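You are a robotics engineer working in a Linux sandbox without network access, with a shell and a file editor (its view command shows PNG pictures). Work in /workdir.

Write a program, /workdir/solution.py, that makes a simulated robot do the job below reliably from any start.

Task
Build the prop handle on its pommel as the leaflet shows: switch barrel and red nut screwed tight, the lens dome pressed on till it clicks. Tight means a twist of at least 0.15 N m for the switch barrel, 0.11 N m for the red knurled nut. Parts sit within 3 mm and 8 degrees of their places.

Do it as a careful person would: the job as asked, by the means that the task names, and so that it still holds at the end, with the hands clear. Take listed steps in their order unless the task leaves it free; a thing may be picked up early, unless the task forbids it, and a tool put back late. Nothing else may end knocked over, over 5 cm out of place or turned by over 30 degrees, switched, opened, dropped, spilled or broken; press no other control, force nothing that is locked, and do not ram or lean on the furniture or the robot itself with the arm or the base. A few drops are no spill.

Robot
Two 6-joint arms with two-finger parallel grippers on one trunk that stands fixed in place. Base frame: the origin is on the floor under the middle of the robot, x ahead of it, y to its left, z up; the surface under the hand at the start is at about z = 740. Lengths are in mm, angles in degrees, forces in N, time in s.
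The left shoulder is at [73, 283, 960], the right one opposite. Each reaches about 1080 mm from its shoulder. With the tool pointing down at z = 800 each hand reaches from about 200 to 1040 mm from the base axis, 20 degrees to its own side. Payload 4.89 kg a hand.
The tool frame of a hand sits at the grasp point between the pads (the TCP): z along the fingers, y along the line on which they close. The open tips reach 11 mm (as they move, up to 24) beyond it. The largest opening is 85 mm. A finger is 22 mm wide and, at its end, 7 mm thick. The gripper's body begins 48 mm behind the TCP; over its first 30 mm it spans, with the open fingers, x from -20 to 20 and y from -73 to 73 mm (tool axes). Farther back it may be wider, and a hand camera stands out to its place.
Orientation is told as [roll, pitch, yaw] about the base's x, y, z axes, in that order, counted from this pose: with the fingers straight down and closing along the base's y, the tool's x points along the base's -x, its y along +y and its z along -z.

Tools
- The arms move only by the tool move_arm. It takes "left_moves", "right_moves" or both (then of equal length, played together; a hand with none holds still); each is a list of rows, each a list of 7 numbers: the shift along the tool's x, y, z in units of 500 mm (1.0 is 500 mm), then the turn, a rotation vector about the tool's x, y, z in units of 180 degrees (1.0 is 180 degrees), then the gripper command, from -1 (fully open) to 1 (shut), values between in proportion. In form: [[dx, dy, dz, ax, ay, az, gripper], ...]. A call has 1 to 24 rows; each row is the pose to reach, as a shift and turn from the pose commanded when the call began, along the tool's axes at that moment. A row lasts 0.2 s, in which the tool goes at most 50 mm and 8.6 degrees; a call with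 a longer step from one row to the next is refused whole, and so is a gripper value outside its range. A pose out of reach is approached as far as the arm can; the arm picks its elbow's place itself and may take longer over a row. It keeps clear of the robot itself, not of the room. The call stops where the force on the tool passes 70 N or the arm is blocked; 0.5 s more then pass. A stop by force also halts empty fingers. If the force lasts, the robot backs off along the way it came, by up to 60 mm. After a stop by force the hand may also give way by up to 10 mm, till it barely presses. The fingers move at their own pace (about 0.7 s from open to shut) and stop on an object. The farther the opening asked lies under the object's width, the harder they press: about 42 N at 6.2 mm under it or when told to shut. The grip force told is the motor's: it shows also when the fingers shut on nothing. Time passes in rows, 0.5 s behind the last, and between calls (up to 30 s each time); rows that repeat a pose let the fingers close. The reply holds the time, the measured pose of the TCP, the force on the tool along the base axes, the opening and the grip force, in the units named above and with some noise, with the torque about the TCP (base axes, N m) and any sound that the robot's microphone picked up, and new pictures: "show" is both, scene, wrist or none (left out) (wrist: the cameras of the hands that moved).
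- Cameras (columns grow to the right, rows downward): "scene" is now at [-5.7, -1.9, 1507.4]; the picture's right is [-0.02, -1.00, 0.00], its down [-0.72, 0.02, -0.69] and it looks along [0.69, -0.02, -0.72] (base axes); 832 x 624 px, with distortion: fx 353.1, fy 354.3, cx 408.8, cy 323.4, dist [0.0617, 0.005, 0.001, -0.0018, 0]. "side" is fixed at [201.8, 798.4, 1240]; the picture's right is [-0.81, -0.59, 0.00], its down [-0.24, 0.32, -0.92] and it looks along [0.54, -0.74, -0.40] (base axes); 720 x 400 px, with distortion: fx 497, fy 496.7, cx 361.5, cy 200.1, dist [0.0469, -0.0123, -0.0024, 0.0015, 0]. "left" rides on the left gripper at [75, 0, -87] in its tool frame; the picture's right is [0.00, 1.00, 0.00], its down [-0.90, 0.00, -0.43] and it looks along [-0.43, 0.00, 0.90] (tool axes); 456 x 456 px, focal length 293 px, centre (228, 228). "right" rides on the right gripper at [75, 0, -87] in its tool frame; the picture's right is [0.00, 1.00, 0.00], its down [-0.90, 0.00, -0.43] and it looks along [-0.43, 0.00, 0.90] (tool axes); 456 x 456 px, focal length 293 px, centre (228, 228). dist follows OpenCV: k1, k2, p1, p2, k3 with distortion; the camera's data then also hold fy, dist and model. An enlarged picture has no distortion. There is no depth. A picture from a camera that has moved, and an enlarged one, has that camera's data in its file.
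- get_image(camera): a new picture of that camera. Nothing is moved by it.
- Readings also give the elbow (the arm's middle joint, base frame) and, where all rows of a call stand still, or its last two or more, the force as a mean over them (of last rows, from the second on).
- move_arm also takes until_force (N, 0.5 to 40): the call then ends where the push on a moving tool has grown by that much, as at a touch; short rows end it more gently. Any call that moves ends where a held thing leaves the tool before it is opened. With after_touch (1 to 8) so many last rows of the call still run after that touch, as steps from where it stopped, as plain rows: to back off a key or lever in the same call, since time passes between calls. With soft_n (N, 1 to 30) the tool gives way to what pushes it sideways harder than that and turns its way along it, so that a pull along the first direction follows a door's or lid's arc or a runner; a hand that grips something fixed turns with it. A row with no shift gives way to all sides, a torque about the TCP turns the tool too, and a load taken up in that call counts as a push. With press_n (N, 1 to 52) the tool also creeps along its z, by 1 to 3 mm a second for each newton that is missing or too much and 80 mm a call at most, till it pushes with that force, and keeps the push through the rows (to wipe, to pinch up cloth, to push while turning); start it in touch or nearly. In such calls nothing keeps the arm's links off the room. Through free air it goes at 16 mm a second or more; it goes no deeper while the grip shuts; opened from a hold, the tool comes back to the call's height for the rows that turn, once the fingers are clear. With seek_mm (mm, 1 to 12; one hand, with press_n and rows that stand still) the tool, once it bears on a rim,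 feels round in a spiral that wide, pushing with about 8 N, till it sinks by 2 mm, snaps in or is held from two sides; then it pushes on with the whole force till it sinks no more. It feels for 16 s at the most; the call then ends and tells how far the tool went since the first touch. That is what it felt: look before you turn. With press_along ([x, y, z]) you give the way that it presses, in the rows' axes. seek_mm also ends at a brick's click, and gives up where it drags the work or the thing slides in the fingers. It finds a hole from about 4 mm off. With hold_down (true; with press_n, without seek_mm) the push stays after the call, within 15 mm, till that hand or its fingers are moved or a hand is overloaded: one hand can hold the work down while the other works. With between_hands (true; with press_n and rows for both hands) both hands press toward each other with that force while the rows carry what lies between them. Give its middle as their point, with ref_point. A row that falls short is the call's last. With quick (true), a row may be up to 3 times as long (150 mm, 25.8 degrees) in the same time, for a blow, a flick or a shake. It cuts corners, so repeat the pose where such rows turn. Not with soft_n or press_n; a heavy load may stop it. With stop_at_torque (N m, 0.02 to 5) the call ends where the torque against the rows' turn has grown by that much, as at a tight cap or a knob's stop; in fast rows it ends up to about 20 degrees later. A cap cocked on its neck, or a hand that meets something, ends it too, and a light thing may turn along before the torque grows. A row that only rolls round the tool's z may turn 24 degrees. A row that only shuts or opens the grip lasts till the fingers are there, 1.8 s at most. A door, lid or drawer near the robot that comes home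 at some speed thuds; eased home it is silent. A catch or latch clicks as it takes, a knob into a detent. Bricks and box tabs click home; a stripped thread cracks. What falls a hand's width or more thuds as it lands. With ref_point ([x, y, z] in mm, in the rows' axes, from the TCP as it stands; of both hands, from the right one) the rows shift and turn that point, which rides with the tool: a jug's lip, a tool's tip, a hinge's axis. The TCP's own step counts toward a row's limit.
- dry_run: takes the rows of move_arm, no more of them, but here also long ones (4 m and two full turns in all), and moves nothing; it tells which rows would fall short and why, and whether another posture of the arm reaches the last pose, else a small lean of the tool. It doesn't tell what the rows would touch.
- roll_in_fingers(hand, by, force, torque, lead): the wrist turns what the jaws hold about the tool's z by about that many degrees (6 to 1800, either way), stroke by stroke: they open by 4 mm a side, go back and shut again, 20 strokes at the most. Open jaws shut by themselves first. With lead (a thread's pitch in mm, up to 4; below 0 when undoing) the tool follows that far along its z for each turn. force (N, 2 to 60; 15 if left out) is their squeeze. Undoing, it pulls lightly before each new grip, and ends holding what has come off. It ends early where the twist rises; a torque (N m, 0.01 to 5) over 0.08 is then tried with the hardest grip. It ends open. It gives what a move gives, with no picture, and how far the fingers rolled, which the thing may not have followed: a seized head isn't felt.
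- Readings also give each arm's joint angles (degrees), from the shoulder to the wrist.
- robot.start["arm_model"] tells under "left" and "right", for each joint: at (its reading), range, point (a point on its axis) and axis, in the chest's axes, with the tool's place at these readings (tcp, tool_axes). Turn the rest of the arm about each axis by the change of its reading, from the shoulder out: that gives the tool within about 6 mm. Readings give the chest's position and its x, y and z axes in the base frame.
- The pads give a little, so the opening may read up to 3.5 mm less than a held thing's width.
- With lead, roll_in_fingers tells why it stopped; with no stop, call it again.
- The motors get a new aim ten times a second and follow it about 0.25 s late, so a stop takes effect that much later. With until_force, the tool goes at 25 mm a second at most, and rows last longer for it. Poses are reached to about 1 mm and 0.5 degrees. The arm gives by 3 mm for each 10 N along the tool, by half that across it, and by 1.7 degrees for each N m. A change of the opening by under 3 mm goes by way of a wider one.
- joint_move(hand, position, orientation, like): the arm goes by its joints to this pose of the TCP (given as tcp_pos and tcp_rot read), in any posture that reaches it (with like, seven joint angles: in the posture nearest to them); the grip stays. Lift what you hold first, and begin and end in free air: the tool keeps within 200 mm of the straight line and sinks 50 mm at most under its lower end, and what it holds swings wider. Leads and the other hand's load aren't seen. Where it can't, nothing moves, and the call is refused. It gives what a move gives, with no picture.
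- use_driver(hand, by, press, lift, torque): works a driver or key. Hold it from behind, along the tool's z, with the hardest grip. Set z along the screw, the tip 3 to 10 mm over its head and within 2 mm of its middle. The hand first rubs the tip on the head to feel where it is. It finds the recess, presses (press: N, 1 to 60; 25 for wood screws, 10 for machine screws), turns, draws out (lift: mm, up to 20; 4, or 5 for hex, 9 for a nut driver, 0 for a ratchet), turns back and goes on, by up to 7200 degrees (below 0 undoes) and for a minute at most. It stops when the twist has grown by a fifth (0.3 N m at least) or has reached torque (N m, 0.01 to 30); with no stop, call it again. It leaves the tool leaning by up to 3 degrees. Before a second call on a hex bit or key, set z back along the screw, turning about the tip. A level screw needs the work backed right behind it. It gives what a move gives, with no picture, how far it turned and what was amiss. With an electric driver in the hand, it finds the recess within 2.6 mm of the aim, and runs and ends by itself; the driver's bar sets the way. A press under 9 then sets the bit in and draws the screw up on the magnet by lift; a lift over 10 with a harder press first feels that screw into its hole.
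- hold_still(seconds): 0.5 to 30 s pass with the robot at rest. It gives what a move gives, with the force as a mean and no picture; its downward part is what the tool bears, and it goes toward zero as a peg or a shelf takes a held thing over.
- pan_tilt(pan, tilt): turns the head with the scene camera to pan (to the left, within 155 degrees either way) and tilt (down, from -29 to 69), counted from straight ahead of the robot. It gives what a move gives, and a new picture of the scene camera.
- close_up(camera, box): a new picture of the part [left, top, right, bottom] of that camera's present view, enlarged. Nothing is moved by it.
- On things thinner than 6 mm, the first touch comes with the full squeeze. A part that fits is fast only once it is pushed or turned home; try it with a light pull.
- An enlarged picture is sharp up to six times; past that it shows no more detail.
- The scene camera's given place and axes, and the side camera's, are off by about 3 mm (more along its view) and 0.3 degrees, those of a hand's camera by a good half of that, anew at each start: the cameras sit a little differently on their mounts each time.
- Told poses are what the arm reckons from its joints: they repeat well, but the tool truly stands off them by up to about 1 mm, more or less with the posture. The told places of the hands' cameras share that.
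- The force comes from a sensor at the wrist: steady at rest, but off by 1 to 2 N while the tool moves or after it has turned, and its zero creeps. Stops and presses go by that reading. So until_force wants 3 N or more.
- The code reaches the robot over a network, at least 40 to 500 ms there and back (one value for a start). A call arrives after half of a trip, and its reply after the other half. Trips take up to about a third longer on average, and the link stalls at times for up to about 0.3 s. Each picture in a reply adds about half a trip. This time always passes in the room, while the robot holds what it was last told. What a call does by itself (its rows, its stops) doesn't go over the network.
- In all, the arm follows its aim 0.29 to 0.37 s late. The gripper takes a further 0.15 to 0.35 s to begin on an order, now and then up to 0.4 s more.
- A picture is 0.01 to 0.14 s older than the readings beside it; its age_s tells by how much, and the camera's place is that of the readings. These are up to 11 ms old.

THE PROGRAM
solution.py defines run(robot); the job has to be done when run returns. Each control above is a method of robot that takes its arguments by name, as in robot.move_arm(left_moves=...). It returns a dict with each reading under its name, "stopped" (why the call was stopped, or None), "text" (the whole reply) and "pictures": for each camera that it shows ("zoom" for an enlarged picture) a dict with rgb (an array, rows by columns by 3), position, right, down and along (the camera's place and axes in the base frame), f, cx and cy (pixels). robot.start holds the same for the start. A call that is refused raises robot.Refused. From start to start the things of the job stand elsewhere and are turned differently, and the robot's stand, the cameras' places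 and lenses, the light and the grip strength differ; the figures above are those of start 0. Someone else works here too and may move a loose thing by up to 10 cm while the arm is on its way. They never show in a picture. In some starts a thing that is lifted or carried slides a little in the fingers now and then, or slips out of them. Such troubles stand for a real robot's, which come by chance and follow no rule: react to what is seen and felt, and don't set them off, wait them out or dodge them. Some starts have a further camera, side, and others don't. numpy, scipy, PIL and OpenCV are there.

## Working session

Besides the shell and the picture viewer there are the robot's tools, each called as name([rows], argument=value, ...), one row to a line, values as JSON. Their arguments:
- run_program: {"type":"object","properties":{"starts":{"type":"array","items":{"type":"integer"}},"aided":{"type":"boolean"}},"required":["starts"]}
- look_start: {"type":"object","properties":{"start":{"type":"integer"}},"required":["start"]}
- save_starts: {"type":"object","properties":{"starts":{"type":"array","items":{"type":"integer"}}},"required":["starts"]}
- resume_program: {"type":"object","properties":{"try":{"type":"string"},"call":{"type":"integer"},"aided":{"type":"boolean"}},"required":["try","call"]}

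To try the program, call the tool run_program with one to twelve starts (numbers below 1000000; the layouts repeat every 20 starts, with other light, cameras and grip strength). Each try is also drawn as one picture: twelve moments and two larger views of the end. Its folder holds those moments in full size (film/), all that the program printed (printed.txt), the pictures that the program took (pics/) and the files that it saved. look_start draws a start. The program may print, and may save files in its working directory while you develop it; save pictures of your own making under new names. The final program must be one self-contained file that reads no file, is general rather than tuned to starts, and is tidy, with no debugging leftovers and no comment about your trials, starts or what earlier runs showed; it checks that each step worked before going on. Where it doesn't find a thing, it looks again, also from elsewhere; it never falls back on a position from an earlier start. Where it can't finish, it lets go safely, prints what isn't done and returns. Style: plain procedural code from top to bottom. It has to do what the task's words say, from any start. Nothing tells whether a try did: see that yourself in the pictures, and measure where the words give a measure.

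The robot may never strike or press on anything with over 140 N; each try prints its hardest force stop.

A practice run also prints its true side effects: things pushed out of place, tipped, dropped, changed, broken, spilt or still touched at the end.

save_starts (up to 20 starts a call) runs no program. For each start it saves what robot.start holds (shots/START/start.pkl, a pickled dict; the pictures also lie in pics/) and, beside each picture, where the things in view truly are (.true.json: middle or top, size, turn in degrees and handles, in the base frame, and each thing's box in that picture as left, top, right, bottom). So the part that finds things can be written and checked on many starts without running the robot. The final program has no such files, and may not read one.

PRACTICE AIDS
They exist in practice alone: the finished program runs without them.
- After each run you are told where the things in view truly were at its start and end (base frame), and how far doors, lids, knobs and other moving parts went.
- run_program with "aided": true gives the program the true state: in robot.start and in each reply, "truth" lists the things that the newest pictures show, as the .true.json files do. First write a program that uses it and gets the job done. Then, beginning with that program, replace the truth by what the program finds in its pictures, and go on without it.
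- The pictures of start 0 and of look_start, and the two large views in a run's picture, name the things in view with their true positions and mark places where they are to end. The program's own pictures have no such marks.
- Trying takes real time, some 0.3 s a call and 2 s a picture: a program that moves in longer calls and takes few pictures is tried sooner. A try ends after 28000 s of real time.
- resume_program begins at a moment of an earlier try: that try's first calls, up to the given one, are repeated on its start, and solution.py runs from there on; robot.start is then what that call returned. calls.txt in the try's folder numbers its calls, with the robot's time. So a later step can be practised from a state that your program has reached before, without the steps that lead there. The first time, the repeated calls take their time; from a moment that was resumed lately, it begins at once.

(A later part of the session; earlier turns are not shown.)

```bash
cd /workdir; cat src/e_handle.py src/f_fasten.py
```

```text
# ---------------------------------------------------------------- planning grasps

LOOKOUT = frame((-14, 0, -58))      # from a grasp back to where the hand looks at the part
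SPARE_GAP = 16                      # how much wider than a part the fingers open
SELF_RIGHTING = 0, 48, -48, 60, -60, 66, -66, 72, -72   # leans from which a tapered part drops onto its foot


def holds(kind):
    """Tool poses in a part's frame that pinch it across its middle, and how awkward each is."""
    low, high = PARTS[kind]["band"]
    half, tip = min((high - low) / 2, 18), fingertip(width(kind))
    lean, middle, aside, depth = np.array(list(product(
        range(-132, 133, 12), {low + half, high - half}, range(-9, 10, 3), np.linspace(half - 1.5, -0.5, 4)))).T
    poses = raised(frame(axes=about(Y, lean) @ DOWN), middle) @ frame(np.outer(aside, X) + np.outer(depth - tip, Z))
    x, _, z = apply(inv(poses), np.outer(np.linspace(low, high, 50), Z)).T
    overlap = (high - low) * ((np.abs(x) < 10.5) & (z < tip) & (z > tip - 36)).mean(0)
    cost = np.abs(lean) / (25 if kind == BARREL else 12) + (aside / 6) ** 2 + (8 / np.maximum(overlap, 1)) ** 2
    spins = np.array([spin for spin in range(0, 360, 10) if kind != COLLAR or abs(wrap(2 * spin)) <= 120])
    towards_lug = (wrap(2 * spins) / 60) ** 2 * (kind == COLLAR)
    poses = frame(axes=about(Z, spins))[:, None] @ poses[overlap > 2.8]
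    return poses.reshape(-1, 4, 4), np.add.outer(towards_lug, cost[overlap > 2.8]).ravel()


def grasps(part, poses, cost, margin):
    """Yields the hands and tool poses that can take a loose part, the best first."""
    kind = part["kind"]
    spheres, own = hand_spheres(width(kind), width(kind) + SPARE_GAP), part_solids(kind, part["pose"], -0.6)
    hands = [hand for hand in SIDE if part["pose"][1, 3] * SIDE[hand] > -220]
    cost = {hand: cost + effort(hand, poses) + world["setbacks"] * rng.random(len(cost)) for hand in hands}
    limits = np.sort(np.concatenate([*cost.values()]))[::400]
    for low, high in zip(limits, [*limits[1:], np.inf]):
        found = []
        for hand in hands:
            batch = np.flatnonzero((cost[hand] >= low) & (cost[hand] < high))
            both = np.array([poses[batch], poses[batch] @ LOOKOUT])
            free = clearance(hand, both, spheres, obstacles(hand, margin, part["pose"]) + own).min(0) > 0
            room = clearance(hand, both[:, free], spheres, obstacles(hand, 3, part["pose"])).min(0)
            found += [(cost[hand][k] - min(r, 0) / 4, hand, k) for k, r in zip(batch[free], room)]
        for _, hand, k in sorted(found):
            yield hand, poses[k]


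def rod_places(kind):
    """The poses that a part may have as it sits just on the rod's tip."""
    yaws = [FACING[kind]] if kind in FACING else np.arange(0, 360, 10)
    return frame(rod_tip() + (PARTS[kind]["height"] / 2 - LEAD_IN.get(kind, 10)) * Z, about(Z, yaws))


def spare_places(kind, without=None):
    """Upright poses just over a few free places on the board that both hands reach."""
    grid = np.array(list(product(range(-145, 0, 20), range(-240, 241, 20), [BOARD_TOP + 4])))
    points, solids = apply(world["board"], grid), [cylinder(world["board"], 60, 0, ROD_TIP)]
    for part in world["loose"]:
        solids += part_solids(part["kind"], part["pose"]) if part["pose"] is not without else []
    room, chosen = np.minimum(distance(points, solids), 65), []
    for k in np.argsort(norm(grid[:, :2] - (-130, 0), axis=1) / 12 - room):
        if room[k] > room.max() - 20 and all(norm(points[k] - point) > 70 for point in chosen):
            chosen.append(points[k])
    middles = np.array(chosen[:3]) + PARTS[kind]["height"] / 2 * Z
    return frame(middles[:, None], about(Z, np.arange(0, 360, 15))).reshape(-1, 4, 4)


def beside(kind, grip):
    """Where the rod's tip has to be, in the tool frame, to show clear of the held part."""
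    return 10, PARTS[kind]["radius"] + 12, max(apply(grip, hull(kind))[:, 2].max(), 25) + 20


def plan_release(hand, kind, grip, places):
    """The handiest tool pose that brings a held part to one of these places; None if there is none."""
    on_rod = norm(place(places[0]) - rod_tip()) < 30
    spheres, pivot = hand_spheres(width(kind), width(kind) + SPARE_GAP), place(grip)
    for lean in SELF_RIGHTING if kind in (EMITTER, DOME) and not on_rod else [0]:
        poses = places @ inv(grip) @ frame(pivot, about(Y, lean)) @ frame(-pivot)
        foot, lowest = (apply(pose, hull(kind))[:, 2].min() for pose in (places[0], poses[0] @ grip))
        poses = raised(poses, foot - lowest)
        passed = [poses, raised(poses, 30 if on_rod else 50)]
        passed += list(viewpoints(poses[:, :3, :3], beside(kind, grip))) if on_rod else []
        poses = poses[clearance(hand, np.array(passed), spheres, obstacles(hand, 2)).min(0) > 0]
        if len(poses):
            return poses[effort(hand, poses).argmin()]
    return None


def plan_grasp(part):
    """A hand and a tool pose to take a part with, and whether it can go on the rod when held so; or None."""
    kind = part["kind"]
    poses, cost = holds(kind)
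    from_above = (tilt(poses) > 179) & (norm(place(poses)[:, :2], axis=1) < 1) & (np.abs(yaw(poses)) < 35)
    doubtful = kind == DOME and (tilt(part["pose"]) > 6 or abs(off_board(place(part["pose"]))) < 14)
    ways = [False] if doubtful else [True] if part.get("stood") else [True, False]
    for worst, direct, margin in product((4, 10, np.inf), ways, (1, 0.3)):
        usable = (cost < worst) & (from_above & (tilt(part["pose"]) < 25) if direct and kind == BARREL else True)
        if not usable.any():
            continue
        places, refused = rod_places(kind) if direct else spare_places(kind, part["pose"]), set()
        for hand, goal in grasps(part, part["pose"] @ poses[usable], cost[usable], margin):
            grip = inv(goal) @ part["pose"]
            alike = hand, *grip[:3, 0 if kind in FACING and direct else 2:].round(1).flat
            if alike not in refused and plan_release(hand, kind, grip, places) is not None:
                return hand, goal, direct
            refused.add(alike)
    return None


# ---------------------------------------------------------------- picking and placing

def approach(part):
    """Brings a hand up to a part, and looks at it until the planned grasp fits what is seen."""
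    sure = False
    for looks in range(7):
        plan = plan_grasp(part)
        if not plan and looks > 1:
            break
        hand, lookout = (plan[0], plan[1] @ LOOKOUT) if plan else vantage(place(part["pose"]), 130 + 40 * looks)
        set_fingers(hand, width(part["kind"]) + SPARE_GAP)
        there = norm(place(tool(hand) - lookout)) < 12 and angle_between(tool(hand), lookout) < 16
        if not (sure and there):
            travel(hand, lookout)
        if plan and sure and (there or looks > 3):
            return plan
        sure = look_at(hand, part)
    raise RuntimeError(f"neither hand can take the {part['kind']}")


def take_hold(hand, goal, size, gap=SHUT):
    """Goes in along the fingers and shuts them on something of this size."""
    opening, ready = rig["gap"][hand], goal @ frame(-40 * Z)
    move(hand, ready, 20)
    if feel(hand, goal) < 2.5:
        set_fingers(hand, gap)
        if holding(hand, size):
            return
    set_fingers(hand, opening)
    move(hand, ready, 15)
    raise RuntimeError(f"the {hand} hand missed its hold")


def pick(part):
    hand, goal, direct = approach(part)
    take_hold(hand, goal, width(part["kind"]))
    grip = inv(tool(hand)) @ part["pose"]
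    rig["held"][hand] = part["kind"], frame(place(grip) * (1, 0, 1), grip[:3, :3]), goal
    forget(part)
    move(hand, raised(goal, 45), 15)
    return hand, direct


def put_down(hand, goal):
    """Lowers the held part until it touches at about this tool pose, and lets go."""
    kind, grip, _ = rig["held"][hand]
    travel(hand, raised(goal, 45))
    if not feel(hand, raised(goal, 4)):
        feel(hand, raised(goal, -7), 1.5, 4)
    world["loose"].append(dict(kind=kind, pose=tool(hand) @ grip, score=2))
    let_go(hand)
    move(hand, tool(hand) @ frame(-45 * Z), 15)


def let_go(hand):
    set_fingers(hand, width(rig["held"].pop(hand)[0]) + SPARE_GAP)


def fetch(kind):
    """Picks a part up so that it can go on the rod. One that lies awkwardly is first stood on a free place."""
    for _ in range(4):
        hand, direct = pick(locate(kind))
        if direct:
            return hand
        goal = plan_release(hand, kind, look_in_hand(hand), spare_places(kind))
        if goal is None:
            break
        put_down(hand, goal)
        world["loose"][-1]["stood"] = True
    raise RuntimeError(f"the {kind} cannot be stood upright")


def line_up(hand):
    """Holds the part just over the rod. Returns the tool pose at which its bore meets the tip."""
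    kind, grip, _ = rig["held"][hand]
    goal = plan_release(hand, kind, grip, rod_places(kind))
    if goal is None:
        raise RuntimeError(f"the {kind} cannot go on the rod as it is held")
    tip = sight(hand, rod_outline, frame(rod_tip()), goal[:3, :3], beside(kind, grip))
    grip = look_in_hand(hand)
    facing = about(Z, FACING.get(kind, yaw(goal @ grip)))
    mouth = frame(tip + PARTS[kind]["height"] / 2 * Z, facing) @ inv(grip)
    rise = mouth[2, 3] + 12 - tool(hand)[2, 3]
    if rise > 0:
        move(hand, raised(tool(hand), rise))
    move(hand, raised(mouth, 9), 15)
    move(hand, raised(mouth, 4), 3)
    return mouth


def enter_built(kind):
    seat = np.append(place(world["board"])[:2], stack_top() + PARTS[kind]["height"] / 2)
    world["built"].append((kind, frame(seat, about(Z, FACING.get(kind, 0)))))
    world["loose"] = [part for part in world["loose"] if part["kind"] in still_loose()]


def thread_on(hand):
    """Feels the held part onto the rod, lowers it as far as the hand can go, and lets go."""
    kind, rig["heard"] = rig["held"][hand][0], ""
    for attempt in range(3):
        mouth = line_up(hand)
        feel(hand, raised(mouth, -3 - LEAD_IN.get(kind, 7)), 1.5, 5)
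        for seek in ({}, dict(seek_mm=3))[:attempt + 1]:
            if mouth[2, 3] - tool(hand)[2, 3] < 4:
                play(hand, [tool(hand)] * 4, press_n=8, **seek)
        if mouth[2, 3] - tool(hand)[2, 3] >= 4:
            break
        move(hand, raised(mouth, 25), 10)
    else:
        raise RuntimeError(f"the {kind} does not go on the rod")
    if kind == BARREL:
        start_thread(hand, place(tool(hand) @ rig["held"][hand][1]))
    elif kind not in LEAD_IN:
        lower = raised(mouth, -np.arange(10, rod_tip()[2] - stack_top() - 1))
        room = clearance(hand, lower, hand_spheres(width(kind), width(kind) + SPARE_GAP), obstacles(hand))
        feel(hand, lower[np.cumprod(room[1:] > 1.5).sum()], 5, 8)
    enter_built(kind)
    let_go(hand)
    rise_clear(hand)


def rise_clear(hand):
    move(hand, raised(tool(hand), rod_tip()[2] + 45 - tool(hand)[2, 3]), 25)


# ---------------------------------------------------------------- fastening

DRAW_BACK = 70      # how far the fingers draw back from the stack, along their length
STROKE = 320        # how far the wrist turns in one go


def wind(hand, pose, centre, start, end, step, drop=0, **options):
    """Turns a tool pose clockwise about the rod, from one angle to another, sinking by so much on the way."""
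    marks = np.linspace(0, 1, int(abs(end - start) / 165) + 2)
    for a, b in zip(marks, marks[1:]):
        share = np.linspace(a, b, int(abs((b - a) * (end - start)) / step) + 2)
        if not play(hand, raised(swung(pose, centre, share * (start - end) - start), -share * drop), **options):
            raise RuntimeError(f"the {hand} wrist was stopped: {rig['reply']['stopped']}")


def start_thread(hand, centre):
    """Gives the held barrel its first turn under a light push, so that it stays on the rod."""
    play(hand, [tool(hand)] * 4, press_n=6)
    pose = tool(hand)
    wind(hand, pose, centre, 0, 165 - wrist_roll(hand, pose), 8, press_n=6)


def twist(hand, centre):
    """The torque on the tool about the rod, against a clockwise turn."""
    lever = place(tool(hand)) - centre
    return (reading(hand, "ft_torque") + np.cross(lever / 1000, reading(hand, "contact_force")))[2]


def steady_twist(hand, centre):
    readings = []
    for _ in range(3):
        rig["reply"] = rig["robot"].hold_still(seconds=0.5)
        readings.append(twist(hand, centre))
    return np.mean(readings)


def tighten(hand, pose, centre, sweep, limit):
    """Turns the part between the open fingers in small steps, up to a limit of twist. Returns the twist reached.

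    The sensor's zero shifts as the wrist turns, so the open fingers first go through the same turn.
    """
    opening = rig["gap"][hand]
    wind(hand, pose, centre, 0, sweep, 8)
    turned = steady_twist(hand, centre)
    wind(hand, pose, centre, sweep, 0, 8)
    felt = [steady_twist(hand, centre)]
    drift = (turned - felt[0]) / sweep
    set_fingers(hand, SHUT)
    marks = np.linspace(0, sweep, int(np.ceil(sweep / 3)) + 1)
    for last, angle in zip(marks, marks[1:]):
        wind(hand, pose, centre, last, angle, 4)
        felt.append(twist(hand, centre) - drift * angle)
        if np.mean(felt[-2:]) - felt[0] > limit:
            break
    set_fingers(hand, opening)
    zero = max(felt[0], steady_twist(hand, centre) - drift * angle)
    return np.max(np.add(felt[1:], felt[:-1])) / 2 - zero


def reach_down(hand, kind):
    """Brings open fingers round the nut or the barrel's rod. Returns their pose, and how high the part stands."""
    if kind == BARREL:
        seat, over = rod_tip(), -10
        seen = sight(hand, rod_outline, frame(seat + 2 * Z), DOWN)
    else:
        seat, over = place(world["built"][-1][1]), fingertip(width(NUT)) - 2.5
        seen = sight(hand, partial(part_outline, NUT), frame(seat + 4 * Z), DOWN, (20, 28, 55))
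    pose = frame(seen + over * Z, DOWN)
    pose = swung(pose, seen, wrist_roll(hand, pose))
    set_fingers(hand, width(kind) + 10)
    move(hand, raised(pose, 45))
    if feel(hand, pose) > 2.5:
        raise RuntimeError(f"the fingers do not get round the {kind}")
    return pose, max(seen[2] - seat[2], 0)


def stroke(hand, kind, pose, angle, drop):
    """Takes a new hold from above, one that slips once the part is seated, and turns it. Returns the lower pose."""
    set_fingers(hand, width(kind) + 10)
    wind(hand, pose, place(pose), wrist_roll(hand, tool(hand)), -angle / 2, 23)
    set_fingers(hand, SHUT if kind == BARREL else width(kind) - 3)
    if not holding(hand, width(kind)):
        raise RuntimeError(f"the fingers have lost the {kind}")
    wind(hand, pose, place(pose), -angle / 2, angle / 2, 18, drop)
    return raised(pose, -drop)


def run_down(hand, kind):
    """Spins the barrel or the nut down its thread. The open fingers stay round it; returns their pose."""
    pose, excess = reach_down(hand, kind)
    strokes = min(int(excess / PITCH * 360 / STROKE + 1.6), STROKES[kind])
    for _ in range(strokes):
        pose = stroke(hand, kind, pose, STROKE, excess / strokes)
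        held = twist(hand, place(pose))
        set_fingers(hand, width(kind) + 10)
        if held - twist(hand, place(pose)) > TIGHT[kind]:
            break
    wind(hand, pose, place(pose), wrist_roll(hand, tool(hand)), 0, 23)
    return pose


def plan_reach(sweep):
    """A hand, and a pose leaning in beside the rod, to turn the newest part clear of its lug or switch; or None."""
    kind, pose = world["built"][-1]
    size, spins = 2 * PARTS[kind]["radius"], np.add.outer((0, 180), (0, 12, -12, 24, -24)).flat
    spin, lean, depth = np.array(list(product(spins, (-30, 30, -36, 36, -42, 42), (3, 1.5)))).T
    goals = pose @ frame(axes=about(Z, spin) @ about(Y, lean) @ DOWN)
    goals = goals @ frame(np.outer(PARTS[kind]["height"] / 3 - 6 + depth - fingertip(size), Z))
    passed = np.array([swung(goals, place(pose), -angle) @ frame(-back * Z)
                       for back, angle in product((DRAW_BACK, 0), (0, sweep / 2, sweep))])
    options = []
    for hand in SIDE:
        room = clearance(hand, passed, hand_spheres(size, size + SPARE_GAP), obstacles(hand, 2, pose)).min(0)
        costs = effort(hand, goals) + (wrap(2 * spin) / 40) ** 2 - depth
        options += [(cost, hand, k) for k, cost in enumerate(costs) if room[k] > 0.5]
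    return next(((hand, goals[k]) for _, hand, k in sorted(options)), None)


def reach_in(sweep):
    """Brings open fingers round the newest part from the side."""
    kind, plan = world["built"][-1][0], plan_reach(sweep)
    if not plan:
        raise RuntimeError(f"neither hand gets at the {kind}")
    hand, goal = plan
    set_fingers(hand, 2 * PARTS[kind]["radius"] + SPARE_GAP)
    travel(hand, goal @ frame(-DRAW_BACK * Z))
    if feel(hand, goal, 5) > 2.5:
        draw_back(hand)
        raise RuntimeError(f"the fingers do not get round the {kind}")
    return plan


def draw_back(hand):
    move(hand, tool(hand) @ frame(-DRAW_BACK * Z), 25)


def turn_by(seated, angle):
    """Turns the newest part clockwise, from the side."""
    hand, goal = reach_in(angle)
    opening = rig["gap"][hand]
    set_fingers(hand, SHUT)
    wind(hand, goal, place(seated), 0, angle, 3)
    set_fingers(hand, opening)
    draw_back(hand)


def tighten_barrel(seated, sweep, limit):
    hand, goal = reach_in(sweep)
    reached = tighten(hand, goal, place(seated), sweep, limit)
    draw_back(hand)
    return reached


def restart_thread(hand, old, new):
    """Undoes the barrel until it is free on the rod, and starts it again with its switch facing a new way."""
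    for _ in range(3):
        turn_by(inspect(hand), -45)
    total = THREAD_TURN + wrap(old - yaw(inspect(hand))) + (new - old - 15) % 360 + 15
    strokes = int(np.ceil(total / STROKE))
    pose, _ = reach_down(hand, BARREL)
    for _ in range(strokes):
        pose = stroke(hand, BARREL, pose, -total / strokes, -PITCH * total / strokes / 360)
    move(hand, raised(tool(hand), 3), 1)
    start_thread(hand, place(pose))
    set_fingers(hand, width(BARREL) + SPARE_GAP)
    draw_back(hand)


def seat_barrel(hand):
    """Screws the barrel tight, with its switch to the front if it is tight there. Returns how far short that ends."""
    least, reached, nudges = TIGHT[BARREL], 0, 0
    for _ in range(9):
        if reached < 0.7 * least:
            run_down(hand, BARREL)
            draw_back(hand)
        seated = inspect(hand)
        short = wrap(yaw(seated) - FRONT)
        if 4 < short < 45 and reached < 3 * least and nudges < 3:
            sweep, limit, nudges = short + 3, 3.3 * least, nudges + 1
        elif reached < 1.6 * least:
            sweep, limit = 45, 2 * least
        else:
            print(f"The {BARREL} took a twist of {reached:.2f} N m.")
            return short
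        reached = max(reached, tighten_barrel(seated, sweep, limit))
    raise RuntimeError(f"the {BARREL} does not get tight")


def fasten_barrel(hand):
    """Screws the barrel tight. Where its switch then faces astray, the thread is started anew to make up for that."""
    facings = world.setdefault("facings", [FACING[BARREL]])
    short = seat_barrel(hand)
    while abs(short) > 6 and len(facings) < 3:
        facings.append(facings[-1] - short - 6 * np.sign(short))
        restart_thread(hand, *facings[-2:])
        short = seat_barrel(hand)
    if abs(short) > 6:
        print(f"The barrel's switch faces {abs(short):.0f} degrees away from the front.")


def fasten_nut(hand):
    least = TIGHT[NUT]
    for enough in (1.8, 1.5, 1.3):
        pose = run_down(hand, NUT)
        reached = tighten(hand, pose, place(pose), 60, 2.25 * least)
        draw_back(hand)
        inspect(hand)
        if reached > enough * least:
            print(f"The {NUT} took a twist of {reached:.2f} N m.")
            return
    raise RuntimeError(f"the {NUT} does not get tight")


def aim_lug(hand):
    """Checks the collar's lug, and turns the collar where it points astray."""
    for _ in range(5):
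        seated = inspect(hand)
        error = np.clip(wrap(yaw(seated) - FACING[COLLAR]), -60, 60)
        if abs(error) < 3 or abs(error) < 5 and not plan_reach(error):
            return
        turn_by(seated, error)
    raise RuntimeError("the collar's lug points astray")


def press_dome(hand):
    """Presses on the dome with the shut fingertips, harder each time, until it clicks."""
    guess = raised(world["built"][-1][1], 2)
    middle = sight(hand, partial(part_outline, DOME), guess, DOWN, (16, 28, 55))
    touch = frame(middle + (PARTS[DOME]["height"] / 2 + fingertip(SHUT)) * Z, DOWN)
    set_fingers(hand, SHUT)
    move(hand, raised(touch, 8), 15)
    feel(hand, raised(touch, -4), 1.5, 5)
    for force in (20, 30, 40, 50):
        if not clicked():
            play(hand, [tool(hand)] * 6, press_n=force)
    move(hand, raised(touch, 50), 15)
    if not clicked():
        raise RuntimeError("the lens dome did not click")


def clicked():
    return "snap" in rig["heard"] or "click" in rig["heard"]
```

```bash
cd /workdir; cat src/g_run.py; cat dev/make.py dev/tracer.py dev/rep.sh dev/bar.py dev/sub.py
```

```text
# ---------------------------------------------------------------- the job

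def build(kind):
    """Puts the next part on, unless it is on already, and makes sure that it sits as it should."""
    hand = nearer = nearer_hand(rod_tip())
    if len(world["built"]) == world["done"]:
        hand = fetch(kind)
        thread_on(hand)
    if kind == DOME and not clicked():
        press_dome(hand)
    if kind == COLLAR:
        aim_lug(hand)
    elif kind == BARREL:
        fasten_barrel(nearer)
    elif kind == NUT:
        fasten_nut(nearer)
    else:
        inspect(hand)


def clear_hands():
    """Puts down what a hand still holds, opens the fingers and takes both hands out of the way."""
    rig["reply"] = rig["robot"].hold_still(seconds=1)
    for hand, (kind, grip, origin) in list(rig["held"].items()):
        if reading(hand, "finger_gap") > 3:
            goal = plan_release(hand, kind, grip, spare_places(kind))
            put_down(hand, origin if goal is None else goal)
            continue
        let_go(hand)
        if norm((place(tool(hand) @ grip) - rod_tip())[:2]) < 8:
            enter_built(kind)
            rise_clear(hand)
            inspect(hand, dropped=True)
    for hand in SIDE:
        if reading(hand, "gripper_force") > 5:
            set_fingers(hand, min(reading(hand, "finger_gap") + SPARE_GAP, OPEN))
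        park(hand)


def run(robot):
    rig.update(robot=robot, reply=robot.start, gap=dict.fromkeys(SIDE, OPEN), lens={}, held={}, heard="")
    world.clear()
    world.update(built=[], loose=[], absent=[], done=0, setbacks=0)
    surveyed = False
    while world["done"] < len(ORDER) and world["setbacks"] < 8:
        try:
            if "board" not in world:
                for hand in SIDE:
                    calibrate(hand)
                    move(hand, parking(hand))
                    calibrate(hand)
                find_board()
            if not surveyed:
                clear_hands()
                survey()
                surveyed = True
            build(ORDER[world["done"]])
            world.update(absent=[], done=world["done"] + 1, setbacks=0)
        except (RuntimeError, robot.Refused) as trouble:
            print(f"At the {ORDER[world['done']]}: {trouble}.")
            world["setbacks"] += 1
            surveyed = False
    try:
        if "board" in world:
            clear_hands()
    except (RuntimeError, robot.Refused) as trouble:
        print(f"The hands are not clear: {trouble}.")
    missing = ORDER[world["done"]:]
    print("Not done: " + ", ".join(missing) + "." if missing else "The prop handle is built.")
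import sys,glob
s=''.join(open(f).read().rstrip()+'\n\n\n' for f in sorted(glob.glob('/workdir/src/*.py'))).rstrip()+'\n'
if sys.argv[1:]!=['final']:
    s+=f"\n_RESUME={('/workdir/runs/'+sys.argv[1]+'.pkl') if sys.argv[1:] else None!r}; _STEPS={sys.argv[2] if sys.argv[2:] else 16}\n"+open('/workdir/dev/tracer.py').read()
open('/workdir/solution.py','w').write(s)
compile(s,'s','exec')


import pickle as _pk, traceback as _tb, time as _time, sys as _sys
np.set_printoptions(precision=2, suppress=True, linewidth=220)
cv2.setNumThreads(1)
_T = dict(depth=0, n=0, t=0, pics=0)
def _out(*a):
    if 'f' not in _T: _T['f'] = open('trace.txt', 'w'); _T['p'] = open('data.pkl', 'wb')
    print(f"{_T['n']:4d} {_T['t']:6.1f}", ' ' * _T['depth'], *a, file=_T['f'], flush=True)
def _s(v):
    if isinstance(v, np.ndarray):
        if v.shape == (4, 4): return f"<{v[0,3]:.1f} {v[1,3]:.1f} {v[2,3]:.1f} t{min(tilt(v),180-tilt(v)):.1f}{'v' if tilt(v)>90 else ''} y{yaw(v):.0f}>"
        return str(v.round(2)) if v.size <= 3 else '..'
    if isinstance(v, dict): return f"#{v.get('id')}" if 'rgb' in v else _s([v.get(k) for k in ('kind', 'pose', 'score')])
    if isinstance(v, (list, tuple)): return '(' + ' '.join(_s(x) for x in v[:6]) + ')'
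    if isinstance(v, (float, np.floating)): return f'{v:.2f}'
    if callable(v): return '.'
    return str(v)
def _slim(v):
    if isinstance(v, dict) and 'rgb' in v: return {k: v.get(k) for k in ('id', 'camera', 'f', 'centre')}
    if isinstance(v, list): return [_slim(x) for x in v]
    return None if callable(v) else v
def _wrap(name, before=False, quiet=False):
    f = globals()[name]
    def g(*a, **k):
        if _T.get('quiet'): return f(*a, **k)
        if before: _out(name, *map(_s, a))
        _T['depth'] += 1; _T['quiet'] = quiet; t0 = _time.process_time()
        try: r = f(*a, **k)
        except Exception as e:
            if not hasattr(e, 'told'):
                e.told = 1; _out('!!', name, repr(e)[:300])
                if name == 'move': _out(_s(tool(a[0])), 'goal', _s(a[1]), reading(a[0], 'joint angles'))
            raise
        finally: _T['depth'] -= 1; _T['quiet'] = False
        if name in ('hand_view', 'scene_view'):
            r['id'] = _T['n']; cv2.imwrite(f"v{_T['n']:04d}.png", r['rgb'][:, :, ::-1]); _pk.dump(('view', _T['n'], _slim(r), dict(world)), _T['p']); _T['p'].flush()
            return r
        if name in ('fit', 'search', 'recognise', 'find_marker'): _pk.dump((name, _T['n'], _sys._getframe(1).f_code.co_name, [_slim(x) for x in a], k, r), _T['p']); _T['p'].flush()
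        if name in ('fit', 'search'): _out(name, _s(a[1]), _s(r), 'd', _s(place(r[0] - a[2])))
        elif name == 'feel': _out('feel', _s(r), _s(tool(a[0])), 'err', _s(place(tool(a[0]) - a[1])), 'F', reading(a[0], 'contact_force'))
        elif name == 'set_fingers':
            if reading(a[0], 'gripper_force') > 3: _out('grip', reading(a[0], 'finger_gap'), reading(a[0], 'gripper_force'), 'F', reading(a[0], 'contact_force'))
        elif name == 'find_parts': _out('parts', *[f"{p['kind'][:3]}{place(p['pose'])[:2].round().astype(int).tolist()}t{tilt(p['pose']):.0f}:{p['score']:.2f}" for p in world['loose']])
        elif name == 'plan_grasp' and r: _out('plan', _s(r), 'grip', _s(inv(r[1]) @ a[0]['pose']), posture(r[0], r[1])['angles'].round(), f'{_time.process_time()-t0:.1f}s')
        elif name == 'wind':
            if abs(a[4] - a[3]) > 8 and (k or len(a) > 6): _out('wind', r, _s(tool(a[0])), 'F', reading(a[0], 'contact_force'), reading(a[0], 'ft_torque')[2])
        elif name == 'move':
            e = norm(place(tool(a[0]) - a[1])), angle_between(tool(a[0]), a[1])
            if e[0] > 3.9 or e[1] > 1.5: _out('move err', _s(e), _s(tool(a[0])), 'goal', _s(a[1]))
        elif name == 'twist': _T.setdefault('tw', []).append(round(float(r), 2))
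        elif name == 'tighten': _out('tighten', r, _T.pop('tw'))
        elif not before: _out(name, *map(_s, a[:2]), '->', _s(r))
        return r
    globals()[name] = g
for _n in 'build survey pick put_down line_up thread_on look_in_hand inspect run_down reach_in press_dome clear_hands restart_thread turn_by'.split(): _wrap(_n, True)
for _n in 'fit search recognise find_marker find_parts plan_grasp'.split(): _wrap(_n, quiet=True)
for _n in 'move hand_view scene_view feel set_fingers wind twist tighten'.split(): _wrap(_n)
class _Robot:
    def __init__(s, r): s._r = r; s.start = r.start; s.Refused = r.Refused
    def __getattr__(s, n):
        def f(**kw):
            try: r = getattr(s._r, n)(**kw)
            finally: _T['n'] += 1
            _T['t'] = r.get('t', _T['t'])
            if _T['t'] - _T.get('since', _T['t']) > 1100: raise TimeoutError('step takes too long')
            if n == 'move_arm':
                extra = [l[:150] for l in r['text'].split('\n') if l.strip() and not l.startswith(('t:', 'left_', 'right_', 'chest', 'head', 'right joints', 'left joints')) and 'as much as was asked' not in l and 'torque grew' not in l]
                if extra: _out('>>', *extra)
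                if 'press_n' in kw:
                    h = 'left' if 'left_moves' in kw else 'right'; _out('press', kw['press_n'], kw.get('seek_mm', ''), r[h + '_tcp_pos'], r[h + '_contact_force'])
            return r
        return f
_build = build
def build(kind):
    if _T.get('done') != world['done']: _T['done'] = world['done']; _T['since'] = _T['t']
    _out('state'); _pk.dump(({k: v for k, v in rig.items() if k not in ('robot', 'reply')}, world), open(f"state{_T['n']}.pkl", 'wb'))
    return _build(kind)
_run = run
def run(robot):
    _out('start')
    try:
        if _RESUME:
            r, w = _pk.load(open(_RESUME, 'rb')); _T['n'] = int(_RESUME.split('state')[-1][:-4]); robot = _Robot(robot)
            r.setdefault('heard', ''); rig.update(r, robot=robot, reply=robot.hold_still(seconds=.5)); world.update(w)
            for _ in range(_STEPS):
                if world['done'] < 16: build(ORDER[world['done']]); world['done'] += 1
            clear_hands()
        else: _run(_Robot(robot))
    except Exception:
        _out(_tb.format_exc()); print('CRASH')
    _out('end')
for r in "$@"; do echo "== $r"; grep -E 'tighten|!!|>>|err \(|put_down|Error|reach_in|press_dome|press [0-9]+ 3|feel [1-9]' /workdir/runs/$r/trace.txt | cut -c1-${W:-210} | head -${N:-30}; grep -m1 ' grip [0-9]' /workdir/runs/$r/trace.txt; done
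import sys,re
for r in sys.argv[1:]:
    out=[];on=False;grip=None
    for l in open(f'/workdir/runs/{r}/trace.txt'):
        if 'build switch' in l: on=True
        if 'build green' in l: break
        if not on: continue
        if 'thread_on' in l: out=['ON-'+l.split()[-1][0]]
        m=re.search(r'find_marker.* y(-?\d+)> ([\d.]+)',l)
        if m and float(m[2])>.3: out.append('y%d'%(int(m[1])%360))
        m=re.search(r'tighten (-?[\d.]+)',l)
        if m: out.append('T%.2f'%float(m[1]))
        m=re.search(r'restart_thread \w+ (\S+) (\S+)',l)
        if m: out.append('\n     RE%d'%float(m[2]))
        m=re.search(r'reach_in (\S+)',l)
        if m and float(m[1])>0: out.append('s%d'%float(m[1]))
        if 'run_down' in l: out.append('rd')
        if '!!' in l: out.append('!!')
        m=re.search(r' grip [\d.]+ ([\d.]+)',l)
        if m: grip=m[1]
    print(r,'grip',grip,*out)
import re
def sub(f,a,b,n=1):
    p=f'/workdir/src/{f}.py'; s=open(p).read(); assert s.count(a)>=1,('missing',a); assert n==0 or s.count(a)==n,(s.count(a),a); open(p,'w').write(s.replace(a,b))
def redef(f,text):
    """replace top-level functions by name; new ones go after the previously replaced one"""
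    p=f'/workdir/src/{f}.py'; s=open(p).read(); pos=len(s)
    for part in re.split(r'(?m)^(?=def )',text):
        if not part.strip(): continue
        name=re.match(r'def (\w+)',part)[1]; part=part.rstrip()+'\n\n\n'
        m=re.search(rf'(?ms)^def {name}\(.*?(?=^\S|\Z)',s)
        a,b=m.span() if m else (pos,pos)
        s=s[:a]+part+s[b:]; pos=a+len(part)
    open(p,'w').write(s)
def undef(f,*names):
    p=f'/workdir/src/{f}.py'; s=open(p).read()
    for name in names:
        s,n=re.subn(rf'(?ms)^def {name}\(.*?(?=^\S|\Z)','',s); assert n==1,name
    open(p,'w').write(s)
```

```bash
cd /workdir; python dev/bar.py 022_start{50,51,52,53,54,55,56,57,58,59,62} 019_start{40,41,42,43,45,49}; ls runs/022_start51 | head -20; ls runs/022_start51 | grep -v -E '^v|^state'; cat runs/022_start51/printed.txt
```

```text
022_start50 grip 43.8 ON-l rd y192 s15 T0.38 y178
022_start51 grip 44.1 ON-r rd y172 s45 T0.25 y130 
     RE222 y130 y172 y216 y262 rd y200 s23 T0.17 y178 s45 T0.30 y146 
     RE262 y146 y190 y234 y280 rd y236 s45 T0.25 y194 s17 T0.30 y178
022_start52 grip 38.6 ON-r rd y200 s23 T0.25 y182
022_start53 grip 21.8 ON-r rd y192 s15 T0.09 rd y178 s45 T0.21 y136 s45 T0.30 y108 
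     RE244 y108 y140 y184 y228 !! rd y140 s45 T0.21 y100 s45 T0.30 !! rd !! rd !! rd !! rd !! rd !! rd !!
022_start54 grip 24.9 ON-l !! rd y220 s43 T0.34 y190 s13 T0.27 y190 s13 T0.27 y188 
     RE152 y188 y218 y264 y308 rd y328 s45 T0.05 rd y188 s11 T0.20 y176 s45 T0.33 y168 
     RE170 y168 y212 y254 y300 rd y190 s13 T0.11 y178 s45 T0.25 y166
022_start55 grip 43.8 ON-l rd y212 s35 T0.37 y190 s13 T0.32 y188 s11 T0.28 y188 
     RE152 y188 y220 y266 y310 rd y166 s45 T0.34 y144 
     RE194 y144 y188 y234 y278 rd y218 s41 T0.50 y192
022_start56 grip 21.1 ON-r rd y216 s39 T0.18 y188 s11 T0.13 y188 s11 T0.11 y188 s45 T0.32 y180
022_start57 grip 38.4 ON-r rd y234 s45 T0.11 y190 s13 T0.14 y178 s45 T0.22 y134 s45 T0.31 y126 
     RE226 y126 y170 y214 y258 rd y216 s39 T0.23 y178 s45 T0.30 y160 
     RE252 y160 y204 y248 y294 rd y74 s45 T0.04 rd y244 s45 T0.24 y200 s23 T0.34 y182
022_start58 grip 21.3 ON-r rd y216 s39 T0.22 y188 s11 T0.17 y188 s11 T0.18 y186 s45 T0.30 y182
022_start59 grip 25.7 ON-r rd y236 s45 T0.14 y202 s25 T0.17 y190 s13 T0.08 y188 s11 T0.14 y188 s45 T0.28 y182
022_start62 grip 30.7 ON-r rd y218 s41 T0.32 y190 s13 T0.20 y190 s13 T0.18 y190 
     RE150 y190 y222 y266 y310 rd y174 s45 T0.29 y154 
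     RE182 y154 y186 y232 y276 rd y200 s23 T0.23 y184 s45 T0.30 y178
019_start40 grip 34.6 ON-r rd y194 s45
019_start41 grip 35.0 ON-r rd y200 s45
019_start42 grip 19.7 ON-r rd y208 s45
019_start43 grip 36.6 ON-l rd y162 s45 rd y130 s45
019_start45 grip 41.8 ON-r rd y194 s45
019_start49 grip 32.8 ON-r rd y190 s45
calls.txt
data.pkl
film
film.png
pics
printed.txt
solution.py
state117.pkl
state139.pkl
state162.pkl
state183.pkl
state20.pkl
state203.pkl
state225.pkl
state52.pkl
state667.pkl
state705.pkl
state726.pkl
state73.pkl
state748.pkl
calls.txt
data.pkl
film
film.png
pics
printed.txt
solution.py
trace.txt
The switch barrel took a twist of 0.25 N m.
The switch barrel took a twist of 0.30 N m.
The switch barrel took a twist of 0.30 N m.
The red knurled nut took a twist of 0.25 N m.
The prop handle is built.
```

View /workdir/start0/pics/000_scene.png

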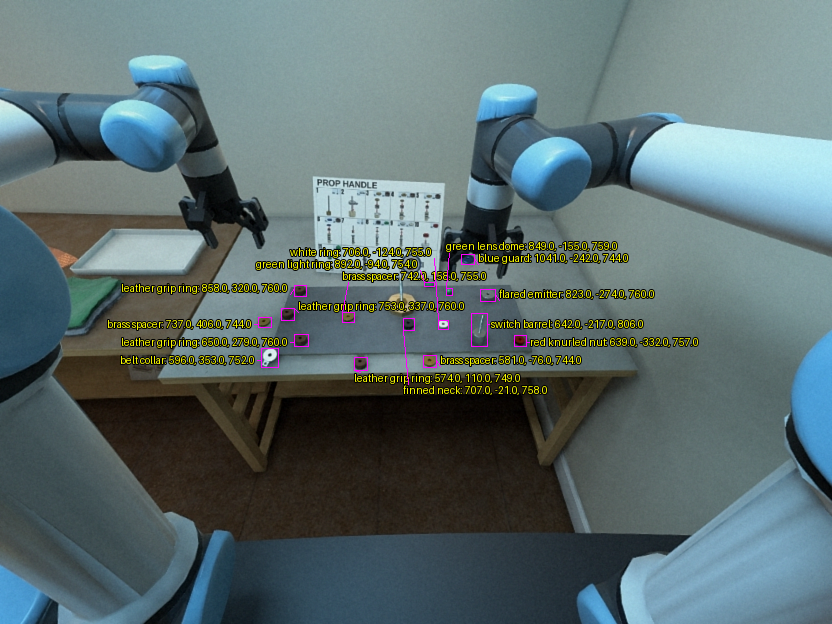

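```bash
cd /workdir; ls runs/002_start0/pics runs/003_start0/pics pics | head -60; ls runs/002_start0 runs/003_start0
```

```text
pics:

runs/002_start0/pics:
000_left.json
000_left.png
000_right.json
000_right.png
000_scene.json
000_scene.png
000_side.json
000_side.png
001_zoom.json
001_zoom.png
002_zoom.json
002_zoom.png
003_zoom.json
003_zoom.png
004_zoom.json
004_zoom.png
005_zoom.json
005_zoom.png
006_zoom.json
006_zoom.png
007_zoom.json
007_zoom.png
008_zoom.json
008_zoom.png

runs/003_start0/pics:
000_left.json
000_left.png
000_right.json
000_right.png
000_scene.json
000_scene.png
000_side.json
000_side.png
002_right.json
002_right.png
003_zoom.json
003_zoom.png
005_zoom.json
005_zoom.png
010_zoom.json
010_zoom.png
015_zoom.json
015_zoom.png
020_zoom.json
020_zoom.png
025_zoom.json
025_zoom.png
030_zoom.json
030_zoom.png
034_right.json
034_right.png
036_right.json
036_right.png
038_right.json
038_right.png
runs/002_start0:
calls.txt
film
film.png
pics
printed.txt
solution.py

runs/003_start0:
calls.txt
film
film.png
pics
printed.txt
solution.py
```

```bash
cd /workdir; python dev/mont.py 3 520 runs/002_start0/pics/00[1-6]_zoom.png runs/003_start0/pics/00[35]_zoom.png; cat dev/mont.py
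```

```text
import sys,cv2,numpy as np,os
def mont(ims,out,cols=4,size=None):
    h=max(i.shape[0] for i in ims); w=max(i.shape[1] for i in ims)
    if size: 
        ims=[cv2.resize(i,None,fx=size/max(i.shape[:2]),fy=size/max(i.shape[:2]),interpolation=cv2.INTER_AREA) for i in ims]
        h=max(i.shape[0] for i in ims); w=max(i.shape[1] for i in ims)
    rows=(len(ims)+cols-1)//cols
    M=np.zeros((rows*h,cols*w,3),np.uint8)
    for k,i in enumerate(ims): M[k//cols*h:k//cols*h+i.shape[0],k%cols*w:k%cols*w+i.shape[1]]=i
    cv2.imwrite(out,M)
if __name__=='__main__':
    ims=[]
    for f in sys.argv[3:]:
        i=cv2.imread(f); cv2.putText(i,os.path.basename(f)[:-4],(4,18),0,0.6,(0,255,255),1); ims.append(i)
    mont(ims,'/tmp/m.png',int(sys.argv[1]),int(sys.argv[2]))
```

View /tmp/m.png

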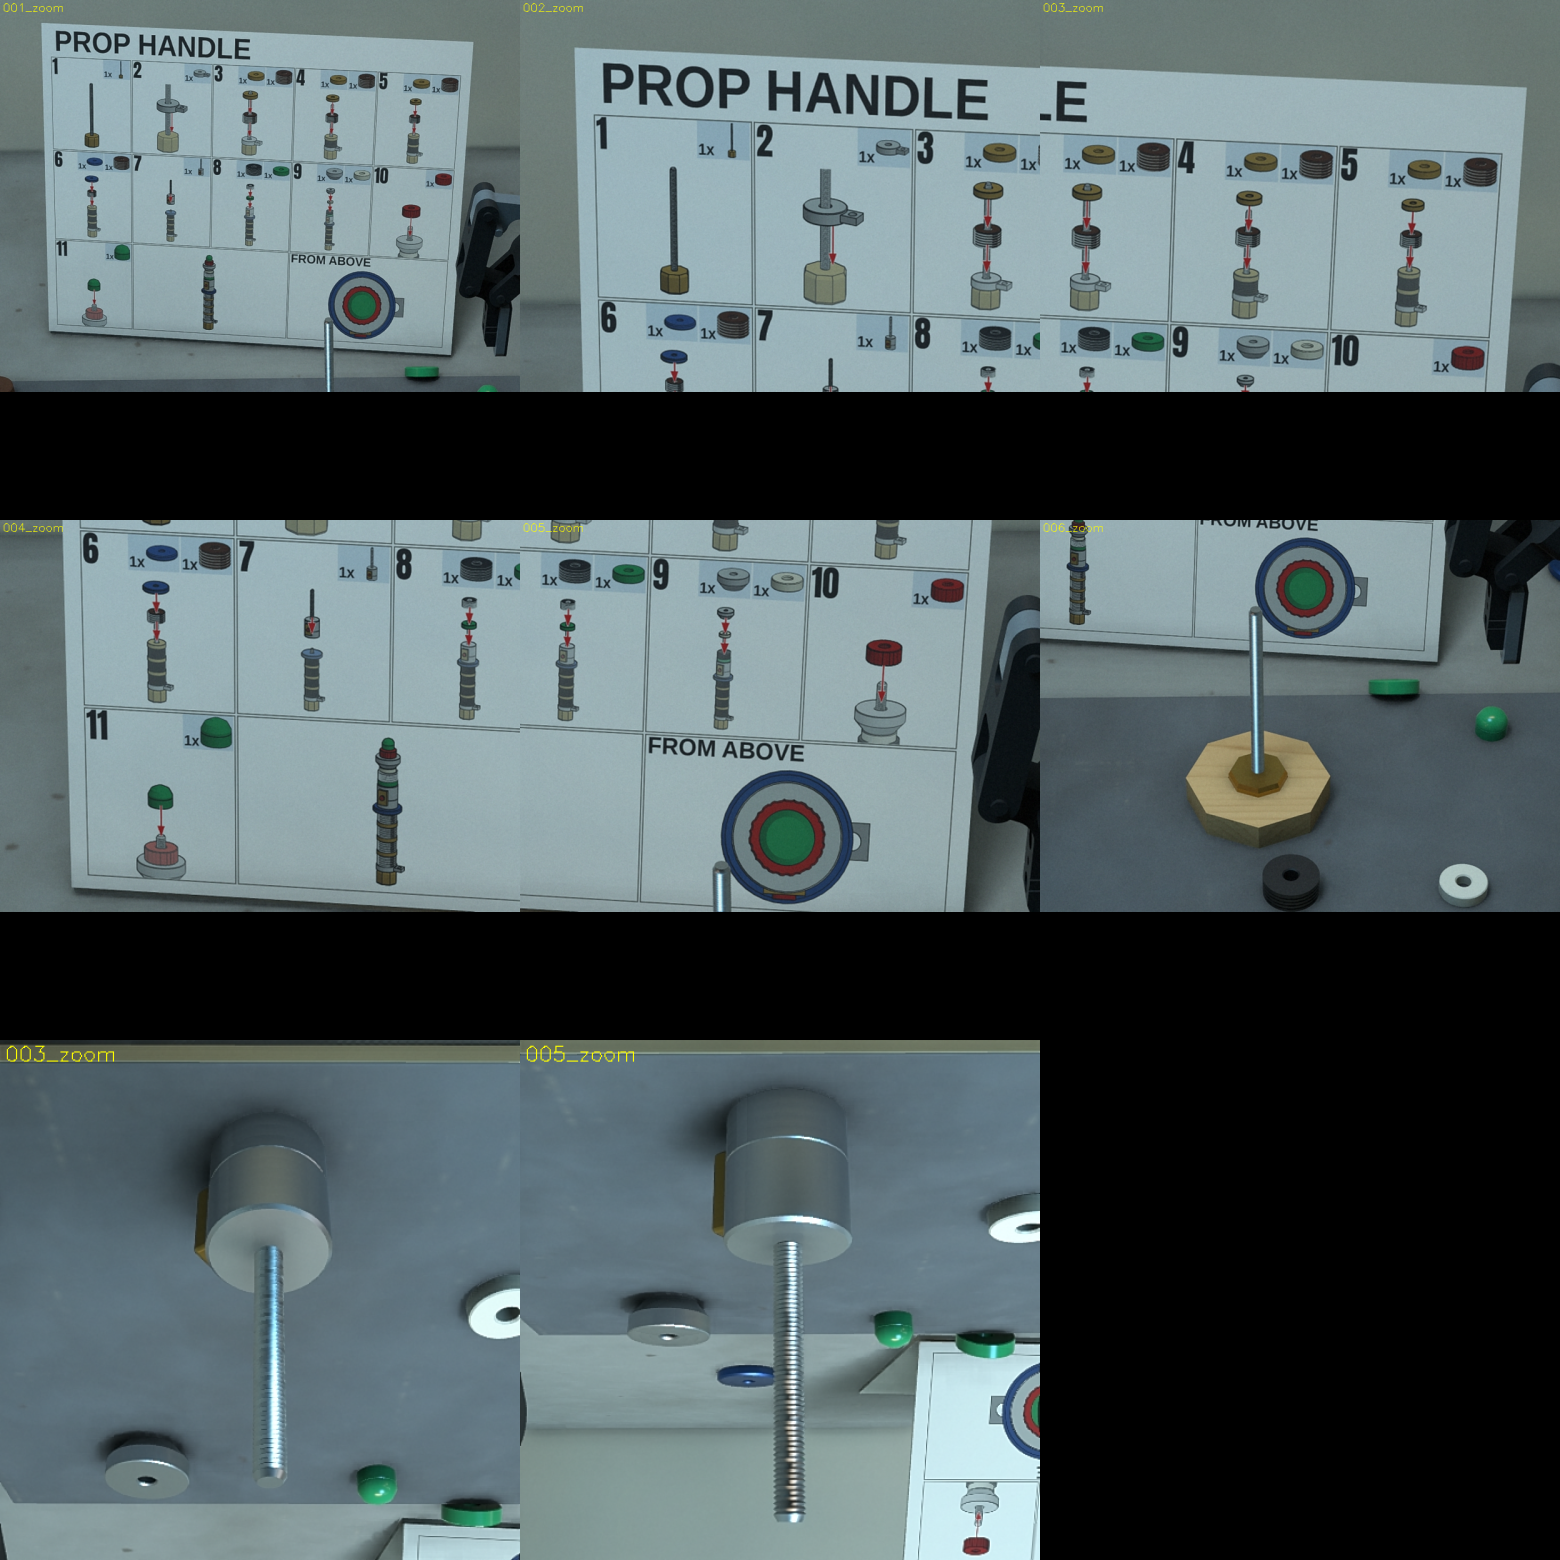

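```bash
cd /workdir; for r in 024_start51 024_start50; do echo == $r; cut -c1-220 runs/$r/printed.txt | head -40; done; echo; echo == 023; cut -c1-220 runs/023_start51/printed.txt | head -60; tail -60 runs/024_start51/solution.py
```

```text
== 024_start51
y174 z908.7 T0.46 y162 z908.5 T0.66 162 
The prop handle is built.
== 024_start50
y170 z908.3 T0.38 y162 z908.3 T0.65 162 
The prop handle is built.

== 023
guard 0.5105135516705546
160 0.47 
130 0.71 
102 1.15 
102
            if abs(a[4] - a[3]) > 8 and (k or len(a) > 6): _out('wind', r, _s(tool(a[0])), 'F', reading(a[0], 'contact_force'), reading(a[0], 'ft_torque')[2])
        elif name == 'move':
            e = norm(place(tool(a[0]) - a[1])), angle_between(tool(a[0]), a[1])
            if e[0] > 3.9 or e[1] > 1.5: _out('move err', _s(e), _s(tool(a[0])), 'goal', _s(a[1]))
        elif name == 'twist': _T.setdefault('tw', []).append(round(float(r), 2))
        elif name == 'tighten': _out('tighten', r, _T.pop('tw'))
        elif not before: _out(name, *map(_s, a[:2]), '->', _s(r))
        return r
    globals()[name] = g
for _n in 'build survey pick put_down line_up thread_on look_in_hand inspect run_down reach_in press_dome clear_hands restart_thread turn_by'.split(): _wrap(_n, True)
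for _n in 'fit search recognise find_marker find_parts plan_grasp'.split(): _wrap(_n, quiet=True)
for _n in 'move hand_view scene_view feel set_fingers wind twist tighten'.split(): _wrap(_n)
class _Robot:
    def __init__(s, r): s._r = r; s.start = r.start; s.Refused = r.Refused
    def __getattr__(s, n):
        def f(**kw):
            try: r = getattr(s._r, n)(**kw)
            finally: _T['n'] += 1
            _T['t'] = r.get('t', _T['t'])
            if _T['t'] - _T.get('since', _T['t']) > 1100: raise TimeoutError('step takes too long')
            if n == 'move_arm':
                extra = [l[:150] for l in r['text'].split('\n') if l.strip() and not l.startswith(('t:', 'left_', 'right_', 'chest', 'head', 'right joints', 'left joints')) and 'as much as was asked' not in l and 'torque grew' not in l]
                if extra: _out('>>', *extra)
                if 'press_n' in kw:
                    h = 'left' if 'left_moves' in kw else 'right'; _out('press', kw['press_n'], kw.get('seek_mm', ''), r[h + '_tcp_pos'], r[h + '_contact_force'])
            return r
        return f
_build = build
def build(kind):
    if _T.get('done') != world['done']: _T['done'] = world['done']; _T['since'] = _T['t']
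    _out('state'); _pk.dump(({k: v for k, v in rig.items() if k not in ('robot', 'reply')}, world), open(f"state{_T['n']}.pkl", 'wb'))
    return _build(kind)
_run = run
def run(robot):
    _out('start')
    try:
        if _RESUME:
            r, w = _pk.load(open(_RESUME, 'rb')); _T['n'] = int(_RESUME.split('state')[-1][:-4]); robot = _Robot(robot)
            r.setdefault('heard', ''); rig.update(r, robot=robot, reply=robot.hold_still(seconds=.5)); world.update(w)
            for _ in range(_STEPS):
                if world['done'] < 16: build(ORDER[world['done']]); world['done'] += 1
            clear_hands()
        else: _run(_Robot(robot))
    except Exception:
        _out(_tb.format_exc()); print('CRASH')
    _out('end')

def build(kind):
    global POMMEL_TOP
    if POMMEL_TOP < 100: POMMEL_TOP += 114
    hand = nearer_hand(rod_tip())
    if not world['built']: thread_on(fetch(BARREL))
    t = 0; out = []
    for k in range(4):
        if t < 0.1:
            p = run_down(hand, BARREL); draw_back(hand)
        seated = inspect(hand); t = tighten_barrel(seated, 45, 0.3 if t < 0.22 else 0.6); out += [f"y{yaw(seated) % 360:.0f} z{seated[2, 3]:.1f} T{t:.2f}"]
        if t > 0.5 or 'crack' in rig['heard']: break
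    print(*out, round(yaw(inspect(hand)) % 360), rig['heard'])
    world['done'] = 15
```

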